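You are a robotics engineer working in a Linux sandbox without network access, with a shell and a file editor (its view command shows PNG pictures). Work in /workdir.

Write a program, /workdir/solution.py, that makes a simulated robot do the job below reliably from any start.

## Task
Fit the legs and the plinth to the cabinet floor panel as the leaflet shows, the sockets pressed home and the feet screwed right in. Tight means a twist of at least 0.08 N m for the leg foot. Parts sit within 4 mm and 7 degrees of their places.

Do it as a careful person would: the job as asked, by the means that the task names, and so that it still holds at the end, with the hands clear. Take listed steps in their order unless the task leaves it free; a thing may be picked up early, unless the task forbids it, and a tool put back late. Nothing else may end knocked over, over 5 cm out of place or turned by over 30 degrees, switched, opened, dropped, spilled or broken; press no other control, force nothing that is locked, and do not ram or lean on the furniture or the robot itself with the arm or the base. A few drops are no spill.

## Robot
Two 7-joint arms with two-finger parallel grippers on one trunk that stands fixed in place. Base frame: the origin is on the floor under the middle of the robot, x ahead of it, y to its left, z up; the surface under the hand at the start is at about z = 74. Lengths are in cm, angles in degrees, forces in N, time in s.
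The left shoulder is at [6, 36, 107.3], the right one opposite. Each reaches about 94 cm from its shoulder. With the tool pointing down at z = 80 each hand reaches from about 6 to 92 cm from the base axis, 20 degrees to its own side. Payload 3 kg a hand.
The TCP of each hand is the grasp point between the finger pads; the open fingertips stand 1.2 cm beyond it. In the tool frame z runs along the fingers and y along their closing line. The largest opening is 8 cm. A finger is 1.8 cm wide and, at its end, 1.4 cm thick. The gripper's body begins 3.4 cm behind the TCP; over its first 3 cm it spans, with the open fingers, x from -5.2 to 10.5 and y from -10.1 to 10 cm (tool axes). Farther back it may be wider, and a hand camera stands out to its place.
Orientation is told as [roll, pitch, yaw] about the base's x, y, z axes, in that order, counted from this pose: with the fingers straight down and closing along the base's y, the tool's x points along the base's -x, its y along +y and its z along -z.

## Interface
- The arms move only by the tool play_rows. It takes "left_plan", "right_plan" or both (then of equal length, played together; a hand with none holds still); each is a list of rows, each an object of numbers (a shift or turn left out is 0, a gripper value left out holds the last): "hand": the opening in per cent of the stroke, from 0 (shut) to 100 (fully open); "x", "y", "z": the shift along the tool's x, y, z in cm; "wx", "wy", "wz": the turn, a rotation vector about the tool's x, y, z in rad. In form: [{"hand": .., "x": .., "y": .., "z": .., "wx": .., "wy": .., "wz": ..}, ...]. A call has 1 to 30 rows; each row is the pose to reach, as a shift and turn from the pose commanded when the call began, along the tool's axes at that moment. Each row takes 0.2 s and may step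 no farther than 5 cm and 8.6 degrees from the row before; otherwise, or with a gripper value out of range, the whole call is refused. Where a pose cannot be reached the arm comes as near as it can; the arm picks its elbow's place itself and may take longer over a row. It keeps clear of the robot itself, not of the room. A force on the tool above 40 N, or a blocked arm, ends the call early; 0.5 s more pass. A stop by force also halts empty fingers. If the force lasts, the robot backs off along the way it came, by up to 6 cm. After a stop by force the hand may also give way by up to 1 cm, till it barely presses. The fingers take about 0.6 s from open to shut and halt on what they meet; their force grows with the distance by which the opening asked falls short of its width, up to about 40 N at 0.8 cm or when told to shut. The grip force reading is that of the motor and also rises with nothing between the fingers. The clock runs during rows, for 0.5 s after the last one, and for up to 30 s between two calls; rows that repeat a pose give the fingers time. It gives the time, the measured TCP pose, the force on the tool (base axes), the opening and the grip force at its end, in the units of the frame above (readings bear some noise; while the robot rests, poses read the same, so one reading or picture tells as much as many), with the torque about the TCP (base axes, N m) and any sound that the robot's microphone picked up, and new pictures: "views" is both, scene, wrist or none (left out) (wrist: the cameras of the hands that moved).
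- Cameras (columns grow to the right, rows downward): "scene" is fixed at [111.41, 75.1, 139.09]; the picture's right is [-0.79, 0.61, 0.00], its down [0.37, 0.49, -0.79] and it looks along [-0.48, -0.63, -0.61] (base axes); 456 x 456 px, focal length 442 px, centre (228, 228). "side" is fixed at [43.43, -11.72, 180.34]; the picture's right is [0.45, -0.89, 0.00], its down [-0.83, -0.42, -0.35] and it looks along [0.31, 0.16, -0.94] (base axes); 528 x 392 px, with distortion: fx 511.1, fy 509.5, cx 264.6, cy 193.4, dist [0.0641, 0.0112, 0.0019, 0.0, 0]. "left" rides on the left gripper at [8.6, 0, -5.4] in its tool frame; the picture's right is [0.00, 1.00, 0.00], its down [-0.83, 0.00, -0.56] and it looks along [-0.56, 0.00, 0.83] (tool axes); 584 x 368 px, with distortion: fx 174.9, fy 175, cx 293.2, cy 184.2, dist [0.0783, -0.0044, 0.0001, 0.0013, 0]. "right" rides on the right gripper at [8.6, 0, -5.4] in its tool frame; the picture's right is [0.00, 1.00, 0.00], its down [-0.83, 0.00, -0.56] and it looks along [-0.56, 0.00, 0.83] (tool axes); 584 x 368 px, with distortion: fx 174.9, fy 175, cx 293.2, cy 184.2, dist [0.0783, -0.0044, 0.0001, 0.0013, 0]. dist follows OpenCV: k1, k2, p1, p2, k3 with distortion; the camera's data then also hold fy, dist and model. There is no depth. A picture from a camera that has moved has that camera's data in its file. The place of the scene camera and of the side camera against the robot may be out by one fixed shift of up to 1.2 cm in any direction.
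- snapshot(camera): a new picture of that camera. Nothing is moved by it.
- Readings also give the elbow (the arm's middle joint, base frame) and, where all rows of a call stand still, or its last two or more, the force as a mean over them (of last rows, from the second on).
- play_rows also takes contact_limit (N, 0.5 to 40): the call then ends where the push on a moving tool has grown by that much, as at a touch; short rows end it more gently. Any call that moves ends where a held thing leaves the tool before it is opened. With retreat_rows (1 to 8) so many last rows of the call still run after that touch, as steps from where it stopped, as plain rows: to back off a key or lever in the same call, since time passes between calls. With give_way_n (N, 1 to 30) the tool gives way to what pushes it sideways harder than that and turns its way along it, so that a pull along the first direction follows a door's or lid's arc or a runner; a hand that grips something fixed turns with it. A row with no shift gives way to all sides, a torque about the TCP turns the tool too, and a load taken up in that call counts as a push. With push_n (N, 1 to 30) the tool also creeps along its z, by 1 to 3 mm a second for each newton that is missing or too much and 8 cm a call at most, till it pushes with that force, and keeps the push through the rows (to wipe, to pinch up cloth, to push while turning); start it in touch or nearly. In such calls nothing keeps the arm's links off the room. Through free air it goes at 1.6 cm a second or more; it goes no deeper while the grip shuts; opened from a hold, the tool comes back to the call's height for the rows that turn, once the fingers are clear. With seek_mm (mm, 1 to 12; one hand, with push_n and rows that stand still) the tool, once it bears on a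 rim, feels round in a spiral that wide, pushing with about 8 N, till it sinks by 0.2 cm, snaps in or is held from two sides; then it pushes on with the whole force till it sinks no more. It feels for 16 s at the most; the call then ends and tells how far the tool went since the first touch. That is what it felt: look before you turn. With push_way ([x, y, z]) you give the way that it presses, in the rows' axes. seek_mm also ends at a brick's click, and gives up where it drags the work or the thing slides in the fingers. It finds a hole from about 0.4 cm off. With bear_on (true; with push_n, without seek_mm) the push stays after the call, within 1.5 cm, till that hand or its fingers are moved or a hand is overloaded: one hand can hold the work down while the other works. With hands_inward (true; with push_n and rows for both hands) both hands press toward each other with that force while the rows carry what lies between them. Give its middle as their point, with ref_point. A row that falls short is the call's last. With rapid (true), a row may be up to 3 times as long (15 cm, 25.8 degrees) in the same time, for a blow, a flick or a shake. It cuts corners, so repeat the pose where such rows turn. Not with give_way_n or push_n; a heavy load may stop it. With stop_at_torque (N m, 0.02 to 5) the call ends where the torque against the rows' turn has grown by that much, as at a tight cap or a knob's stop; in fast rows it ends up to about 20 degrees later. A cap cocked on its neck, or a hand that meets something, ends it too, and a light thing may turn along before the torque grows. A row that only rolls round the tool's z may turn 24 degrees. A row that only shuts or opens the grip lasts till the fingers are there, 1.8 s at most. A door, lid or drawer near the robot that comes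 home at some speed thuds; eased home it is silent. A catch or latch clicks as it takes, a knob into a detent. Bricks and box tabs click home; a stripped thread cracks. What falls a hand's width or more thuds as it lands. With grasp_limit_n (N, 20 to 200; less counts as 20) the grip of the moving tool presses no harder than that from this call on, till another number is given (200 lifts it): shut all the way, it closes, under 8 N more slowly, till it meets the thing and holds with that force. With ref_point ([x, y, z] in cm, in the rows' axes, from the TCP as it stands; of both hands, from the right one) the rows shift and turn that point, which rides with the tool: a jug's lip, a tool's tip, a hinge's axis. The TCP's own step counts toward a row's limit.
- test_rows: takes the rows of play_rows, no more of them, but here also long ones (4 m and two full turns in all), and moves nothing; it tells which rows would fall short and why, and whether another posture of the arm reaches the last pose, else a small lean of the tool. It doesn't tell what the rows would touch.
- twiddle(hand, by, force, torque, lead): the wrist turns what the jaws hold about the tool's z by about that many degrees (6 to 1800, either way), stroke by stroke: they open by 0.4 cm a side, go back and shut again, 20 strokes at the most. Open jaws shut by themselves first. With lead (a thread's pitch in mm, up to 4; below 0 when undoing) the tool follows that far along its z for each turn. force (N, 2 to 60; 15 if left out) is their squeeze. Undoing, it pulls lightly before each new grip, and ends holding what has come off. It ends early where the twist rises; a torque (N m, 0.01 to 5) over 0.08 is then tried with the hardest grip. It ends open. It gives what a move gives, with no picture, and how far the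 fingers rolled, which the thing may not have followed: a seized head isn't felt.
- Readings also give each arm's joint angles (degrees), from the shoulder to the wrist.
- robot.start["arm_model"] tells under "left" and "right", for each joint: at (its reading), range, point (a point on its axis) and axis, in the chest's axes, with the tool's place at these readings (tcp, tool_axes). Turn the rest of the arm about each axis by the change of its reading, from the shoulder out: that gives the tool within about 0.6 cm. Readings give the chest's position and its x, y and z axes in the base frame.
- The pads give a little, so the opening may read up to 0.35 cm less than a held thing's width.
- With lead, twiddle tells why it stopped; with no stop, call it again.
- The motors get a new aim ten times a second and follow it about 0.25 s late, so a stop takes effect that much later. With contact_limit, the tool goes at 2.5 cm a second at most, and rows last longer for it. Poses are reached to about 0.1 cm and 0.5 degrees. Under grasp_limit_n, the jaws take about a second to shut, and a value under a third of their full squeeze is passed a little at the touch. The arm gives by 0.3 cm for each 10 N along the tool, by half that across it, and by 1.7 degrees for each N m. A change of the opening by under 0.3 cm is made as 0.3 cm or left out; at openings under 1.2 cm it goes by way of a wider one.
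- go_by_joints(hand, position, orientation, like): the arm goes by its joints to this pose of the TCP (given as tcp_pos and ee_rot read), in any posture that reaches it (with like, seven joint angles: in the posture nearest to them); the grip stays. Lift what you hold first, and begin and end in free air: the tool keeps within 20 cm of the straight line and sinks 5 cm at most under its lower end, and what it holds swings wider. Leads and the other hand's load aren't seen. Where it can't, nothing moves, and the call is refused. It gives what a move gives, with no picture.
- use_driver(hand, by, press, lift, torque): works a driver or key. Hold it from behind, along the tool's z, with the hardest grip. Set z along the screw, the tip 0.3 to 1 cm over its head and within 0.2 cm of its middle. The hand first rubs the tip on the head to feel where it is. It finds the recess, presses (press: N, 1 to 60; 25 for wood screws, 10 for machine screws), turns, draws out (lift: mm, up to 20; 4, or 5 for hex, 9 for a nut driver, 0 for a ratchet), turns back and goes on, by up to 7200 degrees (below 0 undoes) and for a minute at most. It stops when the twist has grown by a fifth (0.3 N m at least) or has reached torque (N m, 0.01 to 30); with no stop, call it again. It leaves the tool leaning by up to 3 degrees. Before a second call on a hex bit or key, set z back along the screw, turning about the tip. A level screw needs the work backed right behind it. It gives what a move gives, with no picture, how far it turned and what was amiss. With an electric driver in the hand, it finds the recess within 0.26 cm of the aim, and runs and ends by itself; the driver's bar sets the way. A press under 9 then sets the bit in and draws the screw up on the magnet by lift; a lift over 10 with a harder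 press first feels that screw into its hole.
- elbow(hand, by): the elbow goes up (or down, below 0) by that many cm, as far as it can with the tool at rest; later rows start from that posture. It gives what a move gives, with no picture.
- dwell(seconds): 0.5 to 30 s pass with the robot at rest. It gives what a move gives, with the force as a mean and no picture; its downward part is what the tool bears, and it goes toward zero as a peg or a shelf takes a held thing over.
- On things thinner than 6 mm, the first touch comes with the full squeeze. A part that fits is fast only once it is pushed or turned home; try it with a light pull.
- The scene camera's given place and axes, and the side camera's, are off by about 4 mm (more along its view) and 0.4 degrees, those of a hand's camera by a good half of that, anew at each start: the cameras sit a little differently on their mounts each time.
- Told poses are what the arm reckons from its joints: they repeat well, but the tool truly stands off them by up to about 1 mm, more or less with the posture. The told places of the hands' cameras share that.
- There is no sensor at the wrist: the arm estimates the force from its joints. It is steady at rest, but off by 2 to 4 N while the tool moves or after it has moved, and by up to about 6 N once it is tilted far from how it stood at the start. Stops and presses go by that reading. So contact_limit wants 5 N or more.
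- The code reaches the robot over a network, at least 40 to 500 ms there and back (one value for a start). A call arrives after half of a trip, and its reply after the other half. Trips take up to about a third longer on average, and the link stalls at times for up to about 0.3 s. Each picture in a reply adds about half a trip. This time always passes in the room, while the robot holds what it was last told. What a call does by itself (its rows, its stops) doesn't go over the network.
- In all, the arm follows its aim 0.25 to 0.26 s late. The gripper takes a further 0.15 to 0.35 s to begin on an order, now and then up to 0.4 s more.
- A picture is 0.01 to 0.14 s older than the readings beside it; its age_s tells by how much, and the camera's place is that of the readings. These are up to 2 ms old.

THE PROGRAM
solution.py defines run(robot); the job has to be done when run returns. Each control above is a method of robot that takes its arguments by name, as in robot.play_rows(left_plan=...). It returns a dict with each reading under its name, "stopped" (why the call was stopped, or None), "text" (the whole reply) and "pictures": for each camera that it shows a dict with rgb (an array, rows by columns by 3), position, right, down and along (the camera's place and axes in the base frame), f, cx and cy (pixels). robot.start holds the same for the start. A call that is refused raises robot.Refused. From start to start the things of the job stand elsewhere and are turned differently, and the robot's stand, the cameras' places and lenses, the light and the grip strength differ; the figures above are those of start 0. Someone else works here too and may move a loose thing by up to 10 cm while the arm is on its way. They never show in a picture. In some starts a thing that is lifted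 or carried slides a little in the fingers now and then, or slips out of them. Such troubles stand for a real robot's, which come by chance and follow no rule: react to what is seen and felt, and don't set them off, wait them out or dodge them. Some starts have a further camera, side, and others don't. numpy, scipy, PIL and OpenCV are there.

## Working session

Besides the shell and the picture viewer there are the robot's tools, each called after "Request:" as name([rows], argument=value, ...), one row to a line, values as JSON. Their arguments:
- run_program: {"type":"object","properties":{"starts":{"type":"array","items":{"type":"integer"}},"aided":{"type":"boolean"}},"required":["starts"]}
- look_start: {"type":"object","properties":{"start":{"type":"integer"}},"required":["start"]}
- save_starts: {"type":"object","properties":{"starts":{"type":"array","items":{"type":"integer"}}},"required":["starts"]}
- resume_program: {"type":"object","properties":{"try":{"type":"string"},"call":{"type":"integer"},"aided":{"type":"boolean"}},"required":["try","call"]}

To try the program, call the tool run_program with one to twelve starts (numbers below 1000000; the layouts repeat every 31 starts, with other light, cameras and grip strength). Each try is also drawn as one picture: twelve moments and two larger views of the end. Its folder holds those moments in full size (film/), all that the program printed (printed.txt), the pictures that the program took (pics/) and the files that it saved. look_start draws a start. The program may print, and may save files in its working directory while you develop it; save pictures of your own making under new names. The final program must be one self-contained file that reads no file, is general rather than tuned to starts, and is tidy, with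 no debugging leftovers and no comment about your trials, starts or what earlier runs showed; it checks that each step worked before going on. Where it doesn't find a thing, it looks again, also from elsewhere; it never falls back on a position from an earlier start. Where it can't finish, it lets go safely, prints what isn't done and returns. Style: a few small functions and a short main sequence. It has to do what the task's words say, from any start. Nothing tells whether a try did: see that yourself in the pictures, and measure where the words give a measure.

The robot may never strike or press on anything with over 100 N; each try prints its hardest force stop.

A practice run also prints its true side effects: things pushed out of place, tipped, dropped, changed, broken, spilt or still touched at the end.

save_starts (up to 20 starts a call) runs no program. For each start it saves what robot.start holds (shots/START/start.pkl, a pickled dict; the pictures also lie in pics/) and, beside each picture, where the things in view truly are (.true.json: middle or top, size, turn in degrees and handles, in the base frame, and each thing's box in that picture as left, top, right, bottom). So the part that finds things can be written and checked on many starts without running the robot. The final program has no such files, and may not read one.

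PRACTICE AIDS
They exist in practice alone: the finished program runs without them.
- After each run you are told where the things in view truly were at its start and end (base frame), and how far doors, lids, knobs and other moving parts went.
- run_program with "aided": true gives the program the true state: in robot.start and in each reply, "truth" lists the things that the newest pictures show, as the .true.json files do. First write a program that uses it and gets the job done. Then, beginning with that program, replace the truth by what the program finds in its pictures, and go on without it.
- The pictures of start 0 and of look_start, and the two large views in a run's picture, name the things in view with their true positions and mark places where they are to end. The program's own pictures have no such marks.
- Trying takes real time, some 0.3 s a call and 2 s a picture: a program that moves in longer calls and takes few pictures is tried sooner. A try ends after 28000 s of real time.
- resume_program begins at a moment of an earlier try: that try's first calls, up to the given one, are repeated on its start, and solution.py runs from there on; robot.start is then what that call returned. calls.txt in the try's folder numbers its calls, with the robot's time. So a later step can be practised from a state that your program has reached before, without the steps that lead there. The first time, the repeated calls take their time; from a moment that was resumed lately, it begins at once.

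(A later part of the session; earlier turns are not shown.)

```bash
cd /workdir && cat src/e_plan.py src/f_steps.py
```

```text
# ---------------------------------------------------------------- planning

HOVER = 6  # height over a grip from which the hand takes a look
Move = namedtuple('Move', 'cost arm part grasp leg')


def grasps(kind):
    """The ways to hold a part: tool poses in its frame, each with what speaks against it."""
    spec = KINDS[kind]
    yaws = {'clip': (90, -90), 'plinth': (90, -90), 'socket': range(0, 360, 30)}.get(kind, range(0, 360, 15))
    spots = {'clip': [(0.86, 0)], 'plinth': [(0, 0), (0, 2), (0, 4)]}.get(kind, [(0, 0)])
    for tilt in sorted({sign * tilt for tilt in spec.tilts for sign in (1, -1)}):
        height = spec.tips + 1.2 * np.cos(np.radians(tilt)) + 0.9 * abs(np.sin(np.radians(tilt)))
        for yaw, (x, y) in itertools.product(yaws, spots):
            on_corners = kind == 'socket' and yaw % 60 > 0
            yield tool((x, y, height), yaw, tilt), y / 3 + on_corners


def opening(kind):
    return KINDS[kind].grip[1] + 1.1


def rater(bench, arm, kind, rise, *without):
    """A function that tells how awkward a pose of the hand is: inf if out of reach or obstructed."""
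    points, near, far = hand_points(opening(kind)), bench.heights(0.3, *without), bench.heights(1.2, *without)

    def rate(pose):
        slack = min(arm.slack(pose), arm.slack(raised(pose, rise)))
        if slack < 0.1 or lean(pose) > 50 or pose[2, 2] > 0 or bench.clearance(near, pose, points) < 0.05:
            return np.inf
        roll = arm.split(pose)[5]
        return (np.inf if abs(roll) > 161 else (lean(pose) / 20) ** 2 + ((roll - 45 * arm.side) / 150) ** 2
                + max(1.5 - slack, 0) + max(abs(roll) - 145, 0) / 10 + (bench.clearance(far, pose, points) < 0))
    return rate


def seat_rater(bench, arm, kind, leg, *without):
    """A function that gives, for a grasp, the cost and the turn of the best way onto a leg."""
    spec = KINDS[kind]
    below = [part for part in bench.parts if part.leg == leg and kind != 'plinth']
    rate = rater(bench, arm, kind, spec.entry - spec.release + spec.hover, *without, *below)
    known = {}

    def best(grasp):
        options = []
        for turn in range(0, 360, spec.period):
            pose = bench.panel @ seat(kind, leg, spec.release) @ frame(yaw=turn) @ grasp
            key = tuple(np.round(pose.ravel(), 2))
            known[key] = known[key] if key in known else rate(pose)
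            options.append((known[key], turn))
        return min(options)
    return best


def direct_move(bench, kind, leg, sources):
    """The easiest way for one arm to bring one of the sources to a leg."""
    moves = [Move(np.inf, None, None, None, leg)]
    for arm in bench.arms:
        at_seat = seat_rater(bench, arm, kind, leg)
        options = [(grasp, at_seat(grasp)[0] + cost) for grasp, cost in grasps(kind)]
        for part in sources:
            below = [other for other in bench.parts if other.leg == part.leg and other.leg is not None]
            rate, pose = rater(bench, arm, kind, HOVER, part, *below), bench.where(part)
            moves += [Move(cost + rate(pose @ grasp), arm, part, grasp, leg) for grasp, cost in options if cost < np.inf]
    return min(moves, key=lambda move: move.cost)


def next_move(bench, kind, leg, later):
    """The next move toward filling a leg: straight there, or first onto a later leg for the other arm."""
    loose = [part for part in bench.parts if part.kind == kind and part.leg is None]
    waiting = [part for part in bench.parts if part.kind == kind and part.leg in later]
    relay = kind in ('tube', 'foot')
    best = direct_move(bench, kind, leg, loose + waiting * relay)
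    for stop in later if relay and best.cost > 5 else ():
        if not bench.fitted(kind, stop):
            stand_in = Part(kind, seat(kind, stop, KINDS[kind].release))
            stand_in.leg = stop
            first = direct_move(bench, kind, stop, loose)
            cost = first.cost + direct_move(bench, kind, leg, [stand_in]).cost + 2
            best = min(best, first._replace(cost=cost), key=lambda move: move.cost)
    if best.cost == np.inf:
        raise Upset(f'no {kind} was found that a hand can bring to its place')
    return best


def upright_grasp(bench, part, options):
    """The arm and the grasp, out of the options, that suit a part on a leg best."""
    rated = []
    for arm in bench.arms:
        rate = rater(bench, arm, part.kind, 4, *(other for other in bench.parts if other.leg == part.leg))
        for grasp in options:
            pose = bench.where(part) @ grasp
            rated.append((rate(pose) + abs(arm.split(pose)[5]) / 60, arm, grasp))
    cost, arm, grasp = min(rated, key=lambda option: option[0])
    if cost == np.inf:
        raise Upset(f'no hand gets at a fitted {part.kind}')
    return arm, grasp


def pull_needed(bench):
    """How far the panel has to come toward the robot for upright hands to reach all of the work."""
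    spots = [seat('foot', leg, 21) for leg in range(4)] + [seat('plinth', 0, 18)]

    def slack(pull):
        poses = [shifted(bench.panel, (-pull, 0, 0)) @ spot @ FINGERS_DOWN for spot in spots]
        return min(max(arm.slack(pose) for arm in bench.arms) for pose in poses)
    pull = next((pull for pull in np.arange(0, 15, 0.25) if slack(pull) > (1.5 if pull < 4.5 else 0.8)), 0)
    return pull if pull > 1.25 else 0
# ---------------------------------------------------------------- taking and carrying

def approach(bench, arm, part, grasp):
    """Bring the open hand over a part, looking at it on the way down, and go down to the grasp."""
    height = max(HOVER, SAFE_LEVEL + 2 - (bench.where(part) @ grasp)[2, 3])
    bench.make_way(arm)
    bench.travel(arm, arm.leant(raised(bench.where(part) @ grasp, height)), width=opening(part.kind))
    for _ in range(4):
        moved = bench.sight(part, arm.look())
        if height < HOVER + 2 and moved < 0.5:
            break
        height = HOVER
        arm.must_go(raised(bench.where(part) @ grasp, HOVER), step=1.2)
    goal = bench.where(part) @ grasp
    arm.must_go(raised(goal, 4), step=1.2)
    if arm.lower(goal) > 0.4:
        raise Upset(f'the hand met something on its way down to a {part.kind}')


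def pick(bench, arm, part, grasp):
    approach(bench, arm, part, grasp)
    arm.grip(0)
    if not arm.holds(part.kind):
        raise Upset(f'the jaws did not close on a {part.kind} as they should')
    part.pose, part.leg, part.done = bench.where(part), None, False
    miss = place(inv(arm.pose), (part.pose @ grasp)[:3, 3]) * (1, 0, 1)
    arm.load, arm.held = part, shifted(inv(grasp), miss)
    arm.must_go(raised(arm.pose, 3.2), step=0.8)


def check_load(bench, arm, view):
    """Measure how the part sits in the jaws, where it may have slid down."""
    kind, before = arm.load.kind, arm.pose @ arm.held
    if not arm.holds(kind):
        raise Upset(f'a {kind} has slipped out of the jaws')
    others = bench.things() + arm.fingers()

    def best(shape, pose, turns, freedom, pivot):
        def measure(at, reach):
            return [edges(view, shape, at, reach, others + [(kind, at)], rows=330)]
        tries = [fit(measure, raised(pose, -slid) @ frame(yaw=turn), freedom, pivot, (0.4, 0.3, 0.2, 0.2), fewest=12)
                 for slid in (0, 0.6, 1.2, 1.8, 2.4) for turn in turns]
        return max(tries, key=lambda found: found[1] - 0.05 * (before - found[0])[2, 3])
    jaws = frame(arm.pose[:3, 3], heading(arm.pose @ frame(yaw=90)) - 90)
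    pose, quality = best(kind, before, [0], (0.06, 0.03, 0.3, 0.1, 0.7, 0.2), jaws)
    if kind == 'tube':
        pose = raised(pose, (before - pose)[2, 3])
        end = best('spigot', pose, range(0, 60, 12), (0.1, 0.1, 0.3, 0, 0, 8), None)[0]
        pose = raised(pose, (end - pose)[2, 3]) @ frame(yaw=heading(end) - heading(pose))
    if quality > 0.5:
        arm.held = inv(arm.pose) @ pose
    return quality


def line_up(bench, arm, leg):
    """Carry the load over its leg and sight both. Gives the hand's pose with the load at height 0."""
    kind = arm.load.kind
    low = KINDS[kind].entry + KINDS[kind].hover
    height = max(low, SAFE_LEVEL + 1 - PANEL_TOP) if kind in ('tube', 'plinth') else low

    def origin():
        turn = seat_rater(bench, arm, kind, leg)(inv(arm.held))[1]
        return bench.panel @ seat(kind, leg, 0) @ frame(yaw=turn) @ inv(arm.held)
    for _ in range(5):
        before, hover = bench.panel, raised(origin(), height)
        if kind == 'tube':  # so that the spigot does not show against the dark socket
            hover = shifted(hover, hover[:3, 0] * (-4, -4, 0))
        bench.travel(arm, arm.leant(hover))
        view, hiding = arm.look(), [(kind, arm.pose @ arm.held)]
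        if height == low:
            check_load(bench, arm, view)
        if bench.follow_panel([view], hiding) < 0.5:
            bench.refind_panel(arm)
        elif height == low and norm(bench.panel - before) < 1:
            return shifted(origin(), bench.tube_top_offset(view, leg, hiding) * (kind in ('clip', 'foot')))
        height = low
    raise Upset(f'a {kind} could not be lined up with its place')


def let_go(arm):
    """Open the jaws and draw the hand straight up."""
    arm.ease()
    arm.grip(min(arm.width + 1.4, 8))
    arm.load = None
    arm.go(arm.leant(raised(arm.pose, 5)), step=1.2)


def put_back(bench, arm):
    """Set the load down where it was taken; the plinth goes beside its stand, on the emptied tray."""
    spot = arm.load.pose @ frame((-6 * (arm.load.kind == 'plinth'), 0, 0)) @ inv(arm.held)
    bench.travel(arm, arm.leant(raised(spot, 6)))
    arm.lower(raised(spot, TABLE - TRAY_TOP))
    let_go(arm)


# ---------------------------------------------------------------- fitting

def sink(arm, origin, height):
    """Go straight down till the load is at a height or bears; gives the height reached."""
    arm.lower(raised(arm.pose, height - arm.over(origin)))
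    return arm.over(origin)


def feel_way(arm, origin):
    """Feel round for the opening with the load on its rim; gives the height reached."""
    arm.press(8, seek_mm=4)
    return arm.over(origin)


def seat_socket(arm, origin):
    """Press till the pegs snap in. Once they are in the holes, the socket must not be lifted."""
    if sink(arm, origin, 0.7) > 1.8:
        return False
    arm.sounds = ''
    for _ in range(4):
        arm.press(30, give_way_n=3)
        entered = arm.over(origin) < 0.6
        if entered and 'snap' not in arm.sounds:
            arm.go(raised(arm.pose, -0.3), raised(arm.pose, -0.3))
        arm.ease()
        if 'snap' in arm.sounds:
            return True
        if entered:
            arm.grip(arm.width + 1)
            arm.go(raised(arm.pose, 0.2))
            arm.grip(0)
        else:
            feel_way(arm, origin)
    if arm.over(origin) < 0.8:
        let_go(arm)
        raise Stuck('a socket does not snap home')
    return False


def seat_tube(arm, origin):
    """Lower the tube; while it bears on the socket, turn it to and fro till the spigot drops in."""
    def turned(angle):
        return nudged(arm.pose, np.radians([0, 0, 0, 0, 0, angle]), (arm.pose @ arm.held)[:3, 3])
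    for sweep in (9, -18, 40, -40, -22):
        if sink(arm, origin, 0.2) < 1.4:
            break
        angles = np.linspace(0, sweep, int(abs(sweep) / 1.5) + 1)
        arm.press(6, [turned(angle) for angle in angles], stop_at_torque=0.15)
        if arm.reply['stopped']:
            arm.go(turned(-2 * np.sign(sweep)))
    arm.press(12)
    return arm.over(origin) < 1.2


def seat_clip(arm, origin):
    """Take the ring down the tube as far as the hand can follow; it slides the rest by itself."""
    if sink(arm, origin, 10.5) > 11.1:
        feel_way(arm, origin)
    return sink(arm, origin, KINDS['clip'].release) < 9


def seat_foot(arm, origin):
    """Stand the stud in the mouth of the thread."""
    return sink(arm, origin, 11.1) < 11.7 or feel_way(arm, origin) < 11.7


def seat_plinth(arm, origin):
    """Slide the channels down over the clips' tabs till the plinth stands on the panel."""
    if sink(arm, origin, -0.2) > 0.5:
        feel_way(arm, origin)
    return sink(arm, origin, -0.2) < 0.5


SEATERS = {'socket': seat_socket, 'tube': seat_tube, 'clip': seat_clip, 'foot': seat_foot, 'plinth': seat_plinth}


def put_on(bench, arm, leg):
    """Fit the load to a leg, let go and see that it sits there."""
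    part, spec = arm.load, KINDS[arm.load.kind]
    for _ in range(3):
        origin = line_up(bench, arm, leg)
        arm.must_go(arm.leant(raised(origin, spec.entry + 3)), step=1.2)
        arm.lower(raised(origin, spec.entry + 0.6))
        if SEATERS[part.kind](arm, origin):
            part.leg, part.pose = leg, seat(part.kind, leg, spec.release if part.kind == 'foot' else spec.home)
            let_go(arm)
            bench.inspect(arm, part)
            part.done = part.kind != 'foot'
            return
        arm.ease()
        arm.must_go(arm.leant(raised(origin, spec.entry + 3)), step=0.8)
    raise Upset(f'a {part.kind} did not go into its place')


def pull_panel(bench):
    """Slide the panel nearer by one of its rear legs, if the hands do not reach all of the work."""
    pull, handles = pull_needed(bench), [part for part in bench.parts if part.leg in (2, 3)]
    if pull and handles:
        handle = max(handles, key=lambda part: part.pose[2, 3])
        arm, grasp = upright_grasp(bench, handle, [grasp for grasp, _ in grasps(handle.kind) if lean(grasp) < 1])
        approach(bench, arm, handle, grasp)
        arm.grip(0)
        arm.go(shifted(arm.pose, (-pull, 0, 0)), step=0.4)
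        bench.panel = shifted(bench.panel, (-pull, 0, 0))
        let_go(arm)
        bench.refind_panel(arm)


def fit_parts(bench, kind, legs):
    for index, leg in enumerate(legs):
        while not bench.fitted(kind, leg):
            pull_panel(bench)
            move = next_move(bench, kind, leg, legs[index + 1:])
            pick(bench, move.arm, move.part, move.grasp)
            put_on(bench, move.arm, move.leg)


def screw_in(bench, leg):
    """Turn the foot on a leg in till it is tight, and see that it has gone right down."""
    foot = bench.fitted('foot', leg)
    if foot.done:
        return
    pull_panel(bench)
    arm, grasp = upright_grasp(bench, foot, [tool(2.9 * UP, yaw) for yaw in range(0, 360, 15)])
    approach(bench, arm, foot, grasp)
    tight = any(arm.screw() for _ in range(6))
    let_go(arm)
    if not tight:
        raise Upset('a foot does not come tight')
    foot.pose = seat('foot', leg, KINDS['foot'].home)
    bench.inspect(arm, foot)
    foot.done = True


# ---------------------------------------------------------------- the job

LEAFLET = {'socket': (2, 3, 0, 1), 'tube': (0, 1, 2, 3), 'clip': (1, 0), 'foot': (0, 1, 2, 3), 'plinth': (0,)}


def assemble(bench):
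    """Go through the leaflet, from wherever the work stands."""
    bench.take_stock()
    for kind, legs in LEAFLET.items():
        fit_parts(bench, kind, legs)
        for leg in legs if kind == 'foot' else ():
            screw_in(bench, leg)


def clear_hands(bench):
    """Set down what a hand still holds, and park both hands."""
    for arm in sorted(bench.arms, key=lambda arm: -norm(arm.pose - arm.rest)):
        with contextlib.suppress(Upset, arm.robot.Refused):
            if arm.load and arm.holds(arm.load.kind):
                arm.ease()
                put_back(bench, arm)
        with contextlib.suppress(Upset, arm.robot.Refused):
            if arm.load or arm.pose[2, 3] < SAFE_LEVEL + 2:
                let_go(arm)
            bench.park(arm)


def run(robot):
    bench = Bench(robot)
    for _ in range(10):
        try:
            assemble(bench)
            break
        except Stuck as trouble:
            print(f'Stopping: {trouble}.')
            break
        except (Upset, robot.Refused) as trouble:
            print(f'Trouble: {trouble}.')
        finally:
            clear_hands(bench)
    undone = [f'{count} x {kind}' for kind, spec in KINDS.items()
              if (count := spec.count - sum(part.done for part in bench.parts if part.kind == kind))]
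    print('Not done: ' + ', '.join(undone) if undone else 'The legs and the plinth are fitted.')
```

```bash
cd /workdir; cat devlog.py; cat L.py; cat ed.py; cat dev.py; cat xd.py; cat xs.py; ls runs | tail -60; du -sh runs; df -h . | tail -1
```

```text
# ---- development only: keep every picture with the truth, log the steps
import pickle as _pickle, sys as _sys, traceback as _tb
np.set_printoptions(precision=2,suppress=True,linewidth=200)
_LOG=[]; _F=open('log.txt','w'); _T=open('truth.txt','w'); _S={'truth':[],'t':0,'n':0}
_KIND={'leg socket':'socket','leg tube':'tube','plinth clip':'clip','leg foot':'foot','plinth':'plinth','cabinet floor panel':'panel'}
_MID={'socket':(0,0,.75),'tube':(0,0,5.8),'clip':(.86,0,.7),'foot':(0,0,1.75),'plinth':(-.45,0,7.25),'panel':(0,0,-.9)}
def _log(*a): print(f"{_S['t']:.0f}s #{_S['n']}",*a,file=_F,flush=True)
def _truth(r):
    t=r.get('truth'); t=(t['things'] if isinstance(t,dict) else t)
    if t:
        _S['truth']=t; print(_S['n'],_S['t'],[(_KIND.get(x['name']),x['centre'],x['yaw'],x['tilt']) for x in t],file=_T,flush=True)
def _err(kind,pose):
    c=place(pose,np.array(_MID[kind],float)); T=[t for t in _S['truth'] if _KIND.get(t['name'])==kind]
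    if not T: return ''
    t=min(T,key=lambda t:norm(t['centre']-c)); per={'socket':180,'tube':60,'foot':1e-9}.get(kind,360)
    return f"err{c-t['centre']} yaw{wrap(heading(pose)-t['yaw']-90,per):.1f} lean{lean(pose):.1f}/{t['tilt']}"
class _Spy:
    def __init__(s,r): s._r=r; s.start=r.start; s.Refused=r.Refused
    def __getattr__(s,name):
        def call(**k):
            r=getattr(s._r,name)(**k); _S['n']+=1; _S['t']=r.get('time_s',_S['t']); _truth(r)
            extra={a:b for a,b in r.items() if 'joints allow' not in a and 'stops so' not in a and not a.startswith(('left_','right_','chest','time_s','text','pictures','stopped','truth','taken','every row'))}
            if r['stopped'] or extra or 'push_n' in k or _sys._getframe(2).f_code.co_name=='grip':
                h=k.get('hand') or ('left' if 'left_plan' in k else 'right')
                _log('   ',_sys._getframe(2).f_code.co_name.replace('<genexpr>','go'),{a:b for a,b in k.items() if a not in('left_plan','right_plan','push_way','hand')},r.get(h+'_tcp_pos'),'F',r.get(h+'_ft_force'),'w',r.get(h+'_gripper_width'),(r['stopped'] or '').replace('the force on the tool changed by as much as was asked','dF').replace('stopped in ','').replace('the force on the tool','F')[:42],str(extra)[:420] if extra else '')
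            return r
        return call
def _look(self):
    r=self.robot.snapshot(camera=self.name); p=dict(r['pictures'][self.name]); v=View(p,self.camera)
    p['rgb']=cv2.imencode('.png',p['rgb'])[1]
    tag=_sys._getframe(1).f_code.co_name.strip('<>'); _LOG.append(0); b=_S.get('bench')
    _pickle.dump(dict(tag=tag,hand=self.name,pic=p,pose=self.pose,width=self.width,truth=r.get('truth'),mount=self.camera.mount,white=self.camera.white,time=_S['t'],
        load=self.load and self.load.kind,held=self.held,panel=b.panel,parts=[(q.kind,q.pose,q.leg,q is self.load) for q in b.parts]),open(f'v{len(_LOG):03d}_{tag}.pkl','wb'))
    return v
Arm.look=_look
def _wrap(owner,name,after):
    f=getattr(owner,name) if owner else globals()[name]
    def g(*a,**k):
        try: r=f(*a,**k)
        except Upset as e:
            if not hasattr(e,'told'): e.told=1; _log('UPSET',e,' <- '.join(f.name for f in _tb.extract_tb(e.__traceback__)[::-1] if f.name!='g'))
            raise
        m=after(r,*a)
        if m: _log(name,m)
        return r
    setattr(owner,name,g) if owner else globals().__setitem__(name,g)
def _near(arm): return ' '.join(f"{_KIND.get(t['name'])}{np.array(t['centre'])}y{t['yaw']:.0f}t{t['tilt']}" for t in _S['truth'] if _KIND.get(t['name']) and norm((t['centre']-arm.pose[:3,3])[:2])<3.5)
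_wrap(Bench,'__init__',lambda r,b,*a:_S.update(bench=b))
_wrap(Bench,'find_panel',lambda r,b,*a:_err('panel',b.panel))
_wrap(Bench,'refind_panel',lambda r,b,*a:_err('panel',b.panel))
_wrap(Bench,'follow_panel',lambda r,b,*a:f'v{len(_LOG)} q{r:.2f} '+_err('panel',b.panel))
_wrap(Bench,'survey',lambda r,b,*a:f'v{len(_LOG)} missing {[k for k,n in b.missing().items() if n]} '+' '.join(f'{p.kind}{middle(p.kind,p.pose).round(1)}'+(f'L{lean(p.pose):.0f}' if lean(p.pose)>5 else '') for p in b.parts if p.leg is None))
_wrap(Bench,'sight',lambda r,b,part,*a:f'v{len(_LOG)} moved {r:.2f} '+_err(part.kind,b.where(part)))
_wrap(Bench,'sits',lambda r,b,part,*a:f'v{len(_LOG)} {part.kind} q{r[1]:.2f} d{(r[0]-b.where(part))[:3,3]} {wrap(heading(r[0])-heading(b.where(part))):.1f} '+_err(part.kind,r[0]))
_wrap(Bench,'inspect',lambda r,b,arm,part:f'{part.kind} {part.leg} '+_near(arm))
_wrap(None,'next_move',lambda r,b,*a:f'{r.part.kind} {b.where(r.part)[:3,3]} -> leg {r.leg} {r.arm.name} tilt {lean(r.grasp):.0f} cost {r.cost:.1f}')
_wrap(None,'pull_needed',lambda r,*a:r and f'{r}')
_wrap(None,'check_load',lambda r,b,arm,*a:f'v{len(_LOG)} {arm.load.kind} q{r:.2f} w{arm.width} '+_err(arm.load.kind,arm.pose@arm.held))
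_wrap(None,'sink',lambda r,arm,o,*a:f'h{r:.2f} off{(arm.pose-o)[:2,3]}')
_wrap(None,'feel_way',lambda r,*a:f'h{r:.2f}')
_wrap(Bench,'travel',lambda r,b,arm,g,*a:(_S.get('joints') or g is arm.rest) and f"{arm.name} {g[:3,3]} {arm.reply[arm.name+'_joint angles']}")
_wrap(None,'assemble',lambda r,*a:'done')
_wrap(None,'put_back',lambda r,b,arm:_near(arm))
_run=run
def run(robot):
    try: _run(_Spy(robot))
    except Exception as e: _log('CRASH',repr(e),' <- '.join(f'{f.name}:{f.lineno}' for f in _tb.extract_tb(e.__traceback__)[::-1] if f.name!='g')); print('CRASH',repr(e)[:200])
    _F.close()
"""load pictures logged by devlog"""
from dev import *
exec(src('a','b','c','d','e','f'))
def load(run,nums=None):
    fs=sorted(glob.glob(f'/workdir/runs/{run}/v*_*.pkl')); last={}
    out=[]
    for f in fs:
        n=int(f.split('/')[-1][1:4]); d=pickle.load(open(f,'rb')); last[d['hand']]=(d['mount'],d['white'])
        if nums is None or n in nums:
            d=rd(f); d['n']=n; out.append(d)
    cams={}
    for h,(m,w) in last.items(): cams[h]=Camera(); cams[h].mount=m; cams[h].white=w
    for d in out: d['view']=View(d['pic'],cams[d['hand']])
    return out
def known(d,without_load=True):
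    return [(k,p if leg is None else d['panel']@p) for k,p,leg,isload in d['parts'] if not isload]
def fingers(d): return [('finger', d['pose'] @ frame(yaw=yaw) @ frame((0, d['width'] / 2, 0))) for yaw in (0, 180)]
def true_near(d,kind,at):
    T=[tpose(t,frame)[1:]+(t,) for t in things(d['truth']) if KIND.get(t['name'])==kind]
    return min(T,key=lambda x:norm(x[0][:3,3]-at))
import re
def sub(p,a,b):
    s=open(p).read(); assert s.count(a)==1,(p,s.count(a),a); open(p,'w').write(s.replace(a,b))
def fn(p,name,new):
    """replace a whole function or method"""
    s=open(p).read(); m=re.search(rf'^( *)def {name}\(.*?(?=\n+^\1(?:def |@|class |[A-Za-z#])|\n+^(?:def |class |[A-Z#])|\n*\Z)',s,re.S|re.M); assert m,name
    if not new: s=s[:m.start()]+s[m.end():].lstrip('\n')
    else: s=s[:m.start()]+new.strip('\n')+s[m.end():]
    open(p,'w').write(s)
g,v,c,b,e,f=[f'/workdir/src/{n}.py' for n in('a_geometry','b_vision','c_arm','d_bench','e_plan','f_steps')]; d='/workdir/devlog.py'
"""offline helpers"""
import glob,pickle,sys,time
from vm import rd,sheet
import numpy as np
np.set_printoptions(precision=2,suppress=True,linewidth=190)
def src(*names):
    return '\n\n'.join(open(f).read() for n in names for f in sorted(glob.glob(f'/workdir/src/{n}_*.py')))
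KIND={'leg socket':'socket','leg tube':'tube','plinth clip':'clip','leg foot':'foot','plinth':'plinth','cabinet floor panel':'panel'}
MID={'socket':(0,0,.75),'tube':(0,0,5.8),'clip':(.86,0,.7),'foot':(0,0,1.75),'plinth':(-.45,0,7.25),'panel':(0,0,-.9)}
def things(T): return (T['things'] if isinstance(T,dict) else T) or []
def tpose(t,frame):
    k=KIND[t['name']]; return k,frame(t['centre'],t['yaw']+90)@frame(-np.array(MID[k]))
def alltruth(ds,frame):
    out=[]
    for d in ds:
        for t in things(d['truth']):
            out=[u for u in out if np.linalg.norm(np.array(u['centre'])-t['centre'])>1]+[t]
    return [tpose(t,frame)+(t,) for t in out if t['name'] in KIND]
import cv2
def overlay(view,E,centre,half=70,z=3,gain=.6):
    u=view.project(np.array(centre,float)); x0,y0=(u-half).astype(int)
    im=(np.clip(view.rgb*gain,0,1)**.7*255).astype('u1')
    im=cv2.warpAffine(im,np.array([[z,0,-x0*z],[0,z,-y0*z]],float),(2*half*z,2*half*z),flags=cv2.INTER_CUBIC)
    for p,n,o,px,st in E:
        for a,b,s in zip(view.project(p),view.project(p+n*o[:,None]),st):
            cv2.circle(im,tuple(((a-[x0,y0])*z).round().astype(int)),1,(255,0,0),-1)
            if s>.5: cv2.circle(im,tuple(((b-[x0,y0])*z).round().astype(int)),1,(0,255,0),-1)
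    return im
_S['joints']=0
def _run(robot):
    rng=np.random.default_rng(int(abs(robot.start['left_tcp_pos'][0])*1000))
    b=Bench(robot); b.take_stock()
    jobs=[('socket',2),('socket',1),('clip',1),('foot',3),('foot',1),('tube',3),('tube',1)]+[('plinth',0)]*int(rng.random()<.4)
    for kind,leg in jobs:
        try:
            m=direct_move(b,kind,leg,[p for p in b.parts if p.kind==kind])
            if m.cost==np.inf: continue
            arm=m.arm; pick(b,arm,m.part,m.grasp)
            turn=seat_rater(b,arm,kind,leg)(inv(arm.held))[1]
            goal=arm.leant(raised(b.panel@seat(kind,leg,0)@frame(yaw=turn)@inv(arm.held),KINDS[kind].entry+KINDS[kind].hover))
            up=arm.leant(raised(arm.pose,max(goal[2,3]-arm.pose[2,3],2)+(8 if kind=='tube' else 0))); goal[2,3]=up[2,3]
            arm.go(up); poses=arm.way(arm.pose,[goal])[:20]; k=rng.integers(0,max(len(poses)-2,1))
            rows=arm.rows(poses,0)
            for r in rows[arm.name+'_plan'][k:]: r['hand']=min(100,(arm.width+.5)/.08)
            arm.note(robot.play_rows(**rows)); _log('drop',kind,k,len(poses),poses[k][:3,3])
            arm.load=None; b.parts.remove(m.part); arm.go(arm.leant(raised(arm.pose,8)))
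        except Upset as e:
            arm.load=None; b.parts.remove(m.part); arm.grip(8); arm.go(arm.leant(raised(arm.pose,12)))
    _log('SURVEY',len(_LOG)+1)
    for x,y,yaw in ((-2, 2, 0), (2, 6, -75), (4, 0, -170), (0, -4, 70)): b.look_from(b.arms[0],b.panel[:3,3]+(x,y,28),yaw)
    for arm in b.arms: b.round_of_looks(arm,(72,b.panel[1,3]+32*arm.side),105)
    b.park(b.arms[1])
_S['joints']=1
def _run(robot):
    b=Bench(robot); b.find_panel()
    for arm in b.arms: b.round_of_looks(arm,(72,b.panel[1,3]+32*arm.side),105)
    b.travel(b.arms[1],b.arms[1].rest)
003_start0
004_start0
005_start0
006_start0
007_start0
008_start0
009_start0
010_start0
011_start1
011_start11
011_start15
011_start25
011_start4
011_start6
012_start0
012_start17
012_start25
012_start4
012_start6
012_start8
013_start0
014_start0
014_start8
015_start8
016_start0
016_start8
017_start0
018_start0
018_start8
019_start8
020_start8
021_start10
021_start12
021_start13
021_start14
021_start16
021_start17
021_start19
021_start2
021_start3
021_start5
021_start7
021_start9
022_start1012
022_start1013
022_start1014
022_start1015
022_start1016
022_start1018
022_start1019
022_start1020
022_start1021
022_start1022
023_start1023
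023_start1024
023_start1025
023_start1026
023_start1027
023_start1028
023_start1030
1.7G	runs
/dev/vda        252G  3.2G   78G   4% /
```

View /workdir/start0/pics/000_scene.png

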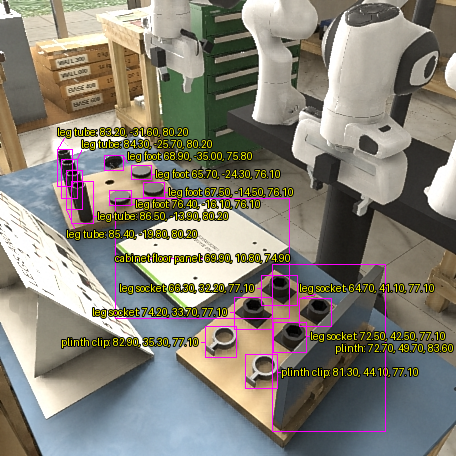

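```bash
cd /workdir && cat c1.py; cat c2.py; cat m1.py; cat u7.py; cat vm.py; grep -h "sits" runs/021_*/log.txt | awk '{print $5,$6,$7,$8,$9,$10,$11}' | sort | awk '$1=="foot"' | head -50
```

```text
"""clip sighting and in-hand accuracy over saved runs"""
from L import *
def truthpose(d,k,at):
    T,t=true_near(d,k,at); return T,t
for run in sys.argv[1:]:
    prev=None
    for d in load(run):
        v=d['view']
        if d['tag']=='approach' and d['width']>7:
            cl=[(k,p) for k,p,leg,l in d['parts'] if k=='clip' and leg is None]
            if not cl: continue
            k,p=min(cl,key=lambda x:norm(x[1][:2,3]-d['pose'][:2,3])); T,t=truthpose(d,k,p[:3,3])
            if norm(p[:2,3]-d['pose'][:2,3])>4: continue
            res=[]
            for sh in ((0,0),(.35,.35),(-.35,-.35),(0,.6)):
                q,qq=fit_part([v],k,shifted(T,(*sh,0)),[x for x in known(d) if norm(x[1][:2,3]-p[:2,3])>1],(1,1,.02,.1,.1,8))
                res.append(f"{(q-T)[:2,3]} y{wrap(heading(q)-heading(T)):.1f} q{qq:.2f}")
            print(run[4:],d['n'],' | '.join(res))
"""in-hand fits with different freedom"""
from L import *
import collections
R=collections.defaultdict(list); rng=np.random.default_rng(0)
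for run in sys.argv[1:]:
    for d in load(run):
        if d['tag']!='line_up' or not d['load']: continue
        v=d['view']; kind=d['load']; before=d['pose']@d['held']
        if before[2,3]>75.8+KINDS[kind].entry+KINDS[kind].hover+2.5: continue
        try: T,t=true_near(d,kind,before[:3,3])
        except ValueError: continue
        if norm((T-before)[:3,3])>2: continue
        others=known(d)+fingers(d)
        jaws=frame(d['pose'][:3,3],heading(d['pose']@frame(yaw=90))-90)
        def measure(at,reach): return [edges(v,kind,at,reach,others,rows=330)]
        base=fit(measure,before,(0.06,0.03,0.3,0.1,0.7,0.2),jaws,(.4,.3,.2,.2),fewest=12)
        for name,fr,pert,rs in (('lat',(0.1,0.03,0.2,0.1,0.7,0.2),0,(.2,.15,.1)),('lat3',(0.1,0.03,0.2,0.1,0.7,0.2),0,(.3,.2,.15,.15)),('lat+',(0.1,0.03,0.2,0.1,0.7,0.2),1,(.2,.15,.1))):
            p0=before
            if pert: p0=jaws@frame(rng.normal(size=3)*(.15,0,0)+(0,0,rng.random()*.8))@inv(jaws)@before
            tries=[fit(measure,jaws@frame((x,0,-z))@inv(jaws)@p0,fr,jaws,rs,fewest=12) for x in (0,.25,-.25) for z in np.arange(0,2.5,.3)]
            p,q=max(tries,key=lambda f:f[1]-.05*(p0-f[0])[2,3]-.3*norm((p0-f[0])[:2,3]))
            e=place(inv(jaws),place(p,np.array(MID[kind],float)))-place(inv(jaws),np.array(t['centre']))
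            R[kind,name].append([*e,lean(p)-t['tilt'],q])
            if kind=='clip' and run.endswith('12'): print(d['n'],name,e,round(lean(p),1),t['tilt'],round(q,2))
for k in sorted(R):
    a=np.array(R[k]); print(k,len(a),'rms',np.sqrt((a[:,:4]**2).mean(0)),'max',abs(a[:,:4]).max(0),'q',a[:,4].min().round(2),a[:,4].mean().round(2))
from L import *
import resource,tracemalloc
rss=lambda:resource.getrusage(resource.RUSAGE_SELF).ru_maxrss//1024
print('import',rss())
ds=load('021_start13',range(1,18)); print('views',rss())
views=[d['view'] for d in ds]; panel=ds[-1]['panel']
tracemalloc.start()
def T(n): print(n,rss(),[x//2**20 for x in tracemalloc.get_traced_memory()]); tracemalloc.reset_peak()
spot_panel(views[:9]); T('spot')
grid=Grid(.3,LEVELS); f=carve(views,panel,grid); T('carve')
g=list(guesses(f,grid)); T('guess')
t0=time.time(); F=find_parts(views,panel,{k:KINDS[k].count for k in KINDS},[]); T('find'); print(time.time()-t0)
print([(k,middle(k,p).round(1)) for k,p in F])
print([(k,s.round(2),middle(k,p).round(1)) for k,p,s in g])
"""overlay of true pose edges for a kind in given views: kind run:n ..."""
from L import *
ims=[];k=sys.argv[1]
for a in sys.argv[2:]:
    run,n=a.split(':'); d=load(run,[int(n)])[0]; v=d['view']
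    T,t=true_near(d,k,d['pose'][:3,3])
    E=edges(v,k,T,.3,[x for x in known(d) if norm((x[1]-T)[:3,3])>1]+fingers(d),rows=330)
    ims.append(overlay(v,[E],middle(k,T),half=55,z=4)); ims.append(overlay(v,[],middle(k,T),half=55,z=4))
sheet(ims,4,'o.png',.85)
import sys,pickle,cv2,numpy as np
def rd(f):
    d=pickle.load(open(f,'rb')); p=d['pic']
    if p['rgb'].ndim<3: p['rgb']=cv2.imdecode(p['rgb'],1)
    return d
def sheet(ims,cols,out,scale=1):
    h=max(i.shape[0] for i in ims); w=max(i.shape[1] for i in ims); rows=-(-len(ims)//cols)
    S=np.zeros((rows*h,cols*w,3),'u1')
    for k,i in enumerate(ims):
        if i.ndim==2: i=np.dstack([i]*3)
        S[k//cols*h:k//cols*h+i.shape[0],k%cols*w:k%cols*w+i.shape[1]]=i[...,::-1]
    cv2.imwrite(out,cv2.resize(S,None,fx=scale,fy=scale,interpolation=cv2.INTER_CUBIC if scale>1 else cv2.INTER_AREA))
if __name__=='__main__':
    sheet([rd(f)['pic']['rgb'] for f in sys.argv[4:]],int(sys.argv[3]),sys.argv[1],float(sys.argv[2]))
foot q0.50 d[ 0.02 -0.01 -0.06] 0.1
foot q0.61 d[-0. 0.01 -0.07] -0.1 err[
foot q0.76 d[-0.01 0.01 -0.07] 0.1 err[
foot q0.78 d[ 0. 0.03 -0.04] 0.1
foot q0.81 d[-0.01 0. -0.08] 0.0 err[
foot q0.82 d[-0.01 -0.01 -0.07] 0.0 err[
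foot q0.83 d[-0.01 0.06 -0.08] 0.2 err[
foot q0.83 d[-0.04 0. -0.1 ] -0.0
foot q0.86 d[-0. 0.01 -0.05] 0.3 err[
foot q0.87 d[ 0.03 -0.01 -0.02] -0.1
foot q0.88 d[-0.07 0.03 -0.08] 0.1 err[
foot q0.89 d[ 0. -0. 0.01] -0.0
foot q0.89 d[-0.01 0.02 -0.06] 0.1 err[
foot q0.90 d[-0.01 0.07 -0.09] 0.2 err[
foot q0.91 d[ 0.02 -0.04 -0.08] -0.0
foot q0.91 d[-0.03 -0.01 -0.1 ] -0.0
foot q0.92 d[ 0. -0.01 -0. ]
foot q0.93 d[ 0.01 0.05 -0.07] 0.0
foot q0.95 d[ 0.02 0.04 -0.03] 0.2
foot q0.96 d[ 0.01 -0.02 0.01] -0.1
foot q0.96 d[-0. 0.04 -0.07] 0.1 err[
foot q1.00 d[ 0.01 -0.06 -0.11] -0.1
foot q1.00 d[-0. -0.04 -0.07] -0.2 err[-0.04
foot q1.00 d[-0.02 -0.03 -0.02] 0.0 err[
foot q1.00 d[-0.03 0.01 -0.07] 0.0 err[-0.03
```

```bash
cd /workdir && for r in runs/023_*; do echo $r; grep -E "drop|SURVEY|UPSET" $r/log.txt | cut -c1-110 | tr '\n' ';'; echo; done | cut -c1-700
```

```text
runs/023_start1023
125s #59 drop socket 0 5 [71.37 30.79 84.75];143s #70 drop socket 0 8 [67.9  28.62 84.87];162s #81 drop clip 4 8 [80.41 14.96 94.32];187s #94 drop foot 2 6 [ 63.38 -11.36  95.71];215s #108 drop foot 0 5 [ 69.85 -11.    95.89];239s #121 drop tube 2 8 [ 75.56 -15.52  99.88];258s #132 drop tube 5 8 [ 79.44  -5.96 100.  ];281s #144 drop plinth 9 14 [79.49 22.63 95.79];282s #145 SURVEY 33;
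runs/023_start1024
131s #59 drop socket 0 4 [69.79 31.09 84.7 ];150s #70 drop socket 4 8 [74.76 15.66 84.92];176s #83 drop foot 1 6 [ 65.77 -11.32  95.67];203s #97 drop foot 0 5 [69.51 -6.58 95.98];226s #110 drop tube 4 8 [ 72.1   -5.81 100.04];244s #121 drop tube 4 8 [ 82.79  -3.64 100.09];245s #122 SURVEY 30;
runs/023_start1025
122s #59 drop socket 0 4 [61.64 29.69 84.8 ];138s #70 drop socket 3 8 [74.53 17.15 84.87];162s #83 drop foot 0 5 [ 66.36 -12.04  95.8 ];180s #94 drop foot 2 7 [ 72.09 -13.77  95.86];197s #105 drop tube 0 9 [ 82.3  -27.13  99.77];216s #116 drop tube 0 7 [ 84.46 -20.94 100.11];217s #117 SURVEY 30;
runs/023_start1026
126s #59 drop socket 0 3 [64.49 28.07 84.79];143s #70 drop socket 1 7 [75.01 23.18 84.95];162s #81 drop foot 1 4 [64.22 -6.6  95.7 ];188s #94 drop foot 1 5 [76.62 -8.42 95.87];205s #105 drop tube 5 8 [68.64 -4.14 99.8 ];223s #116 drop tube 4 8 [81.77 -9.72 99.99];225s #117 SURVEY 30;
runs/023_start1027
242s #103 drop socket 1 4 [67.05 22.77 84.75];260s #114 drop socket 1 8 [67.89 20.98 84.98];286s #127 drop foot 1 6 [ 63.56 -17.62  95.64];305s #138 drop foot 1 4 [76.31 -8.58 95.88];324s #149 drop tube 0 8 [ 80.25 -25.96  99.9 ];338s #159 SURVEY 46;
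runs/023_start1028
173s #81 drop socket 1 4 [67.05 29.9  84.82];190s #92 drop socket 6 9 [75.96 12.16 84.73];208s #103 drop clip 4 7 [80.3  13.71 94.31];225s #114 drop foot 0 4 [65.01 -5.78 95.63];244s #125 drop foot 3 7 [73.68 -5.57 95.87];268s #138 drop tube 4 9 [72.18 -7.61 99.93];285s #149 drop tube 0 6 [ 83.79 -14.01 100.07];286s #150 SURVEY 40;
runs/023_start1030
144s #59 drop socket 1 4 [63.67 25.03 84.74];164s #70 drop socket 1 8 [74.39 23.69 84.99];185s #81 drop foot 1 4 [62.91 -8.55 95.65];215s #94 drop foot 1 4 [75.9  -8.03 95.82];236s #105 drop tube 3 9 [ 74.42 -15.61  99.84];256s #116 drop tube 0 9 [ 82.93 -19.39  99.98];258s #117 SURVEY 30;
```

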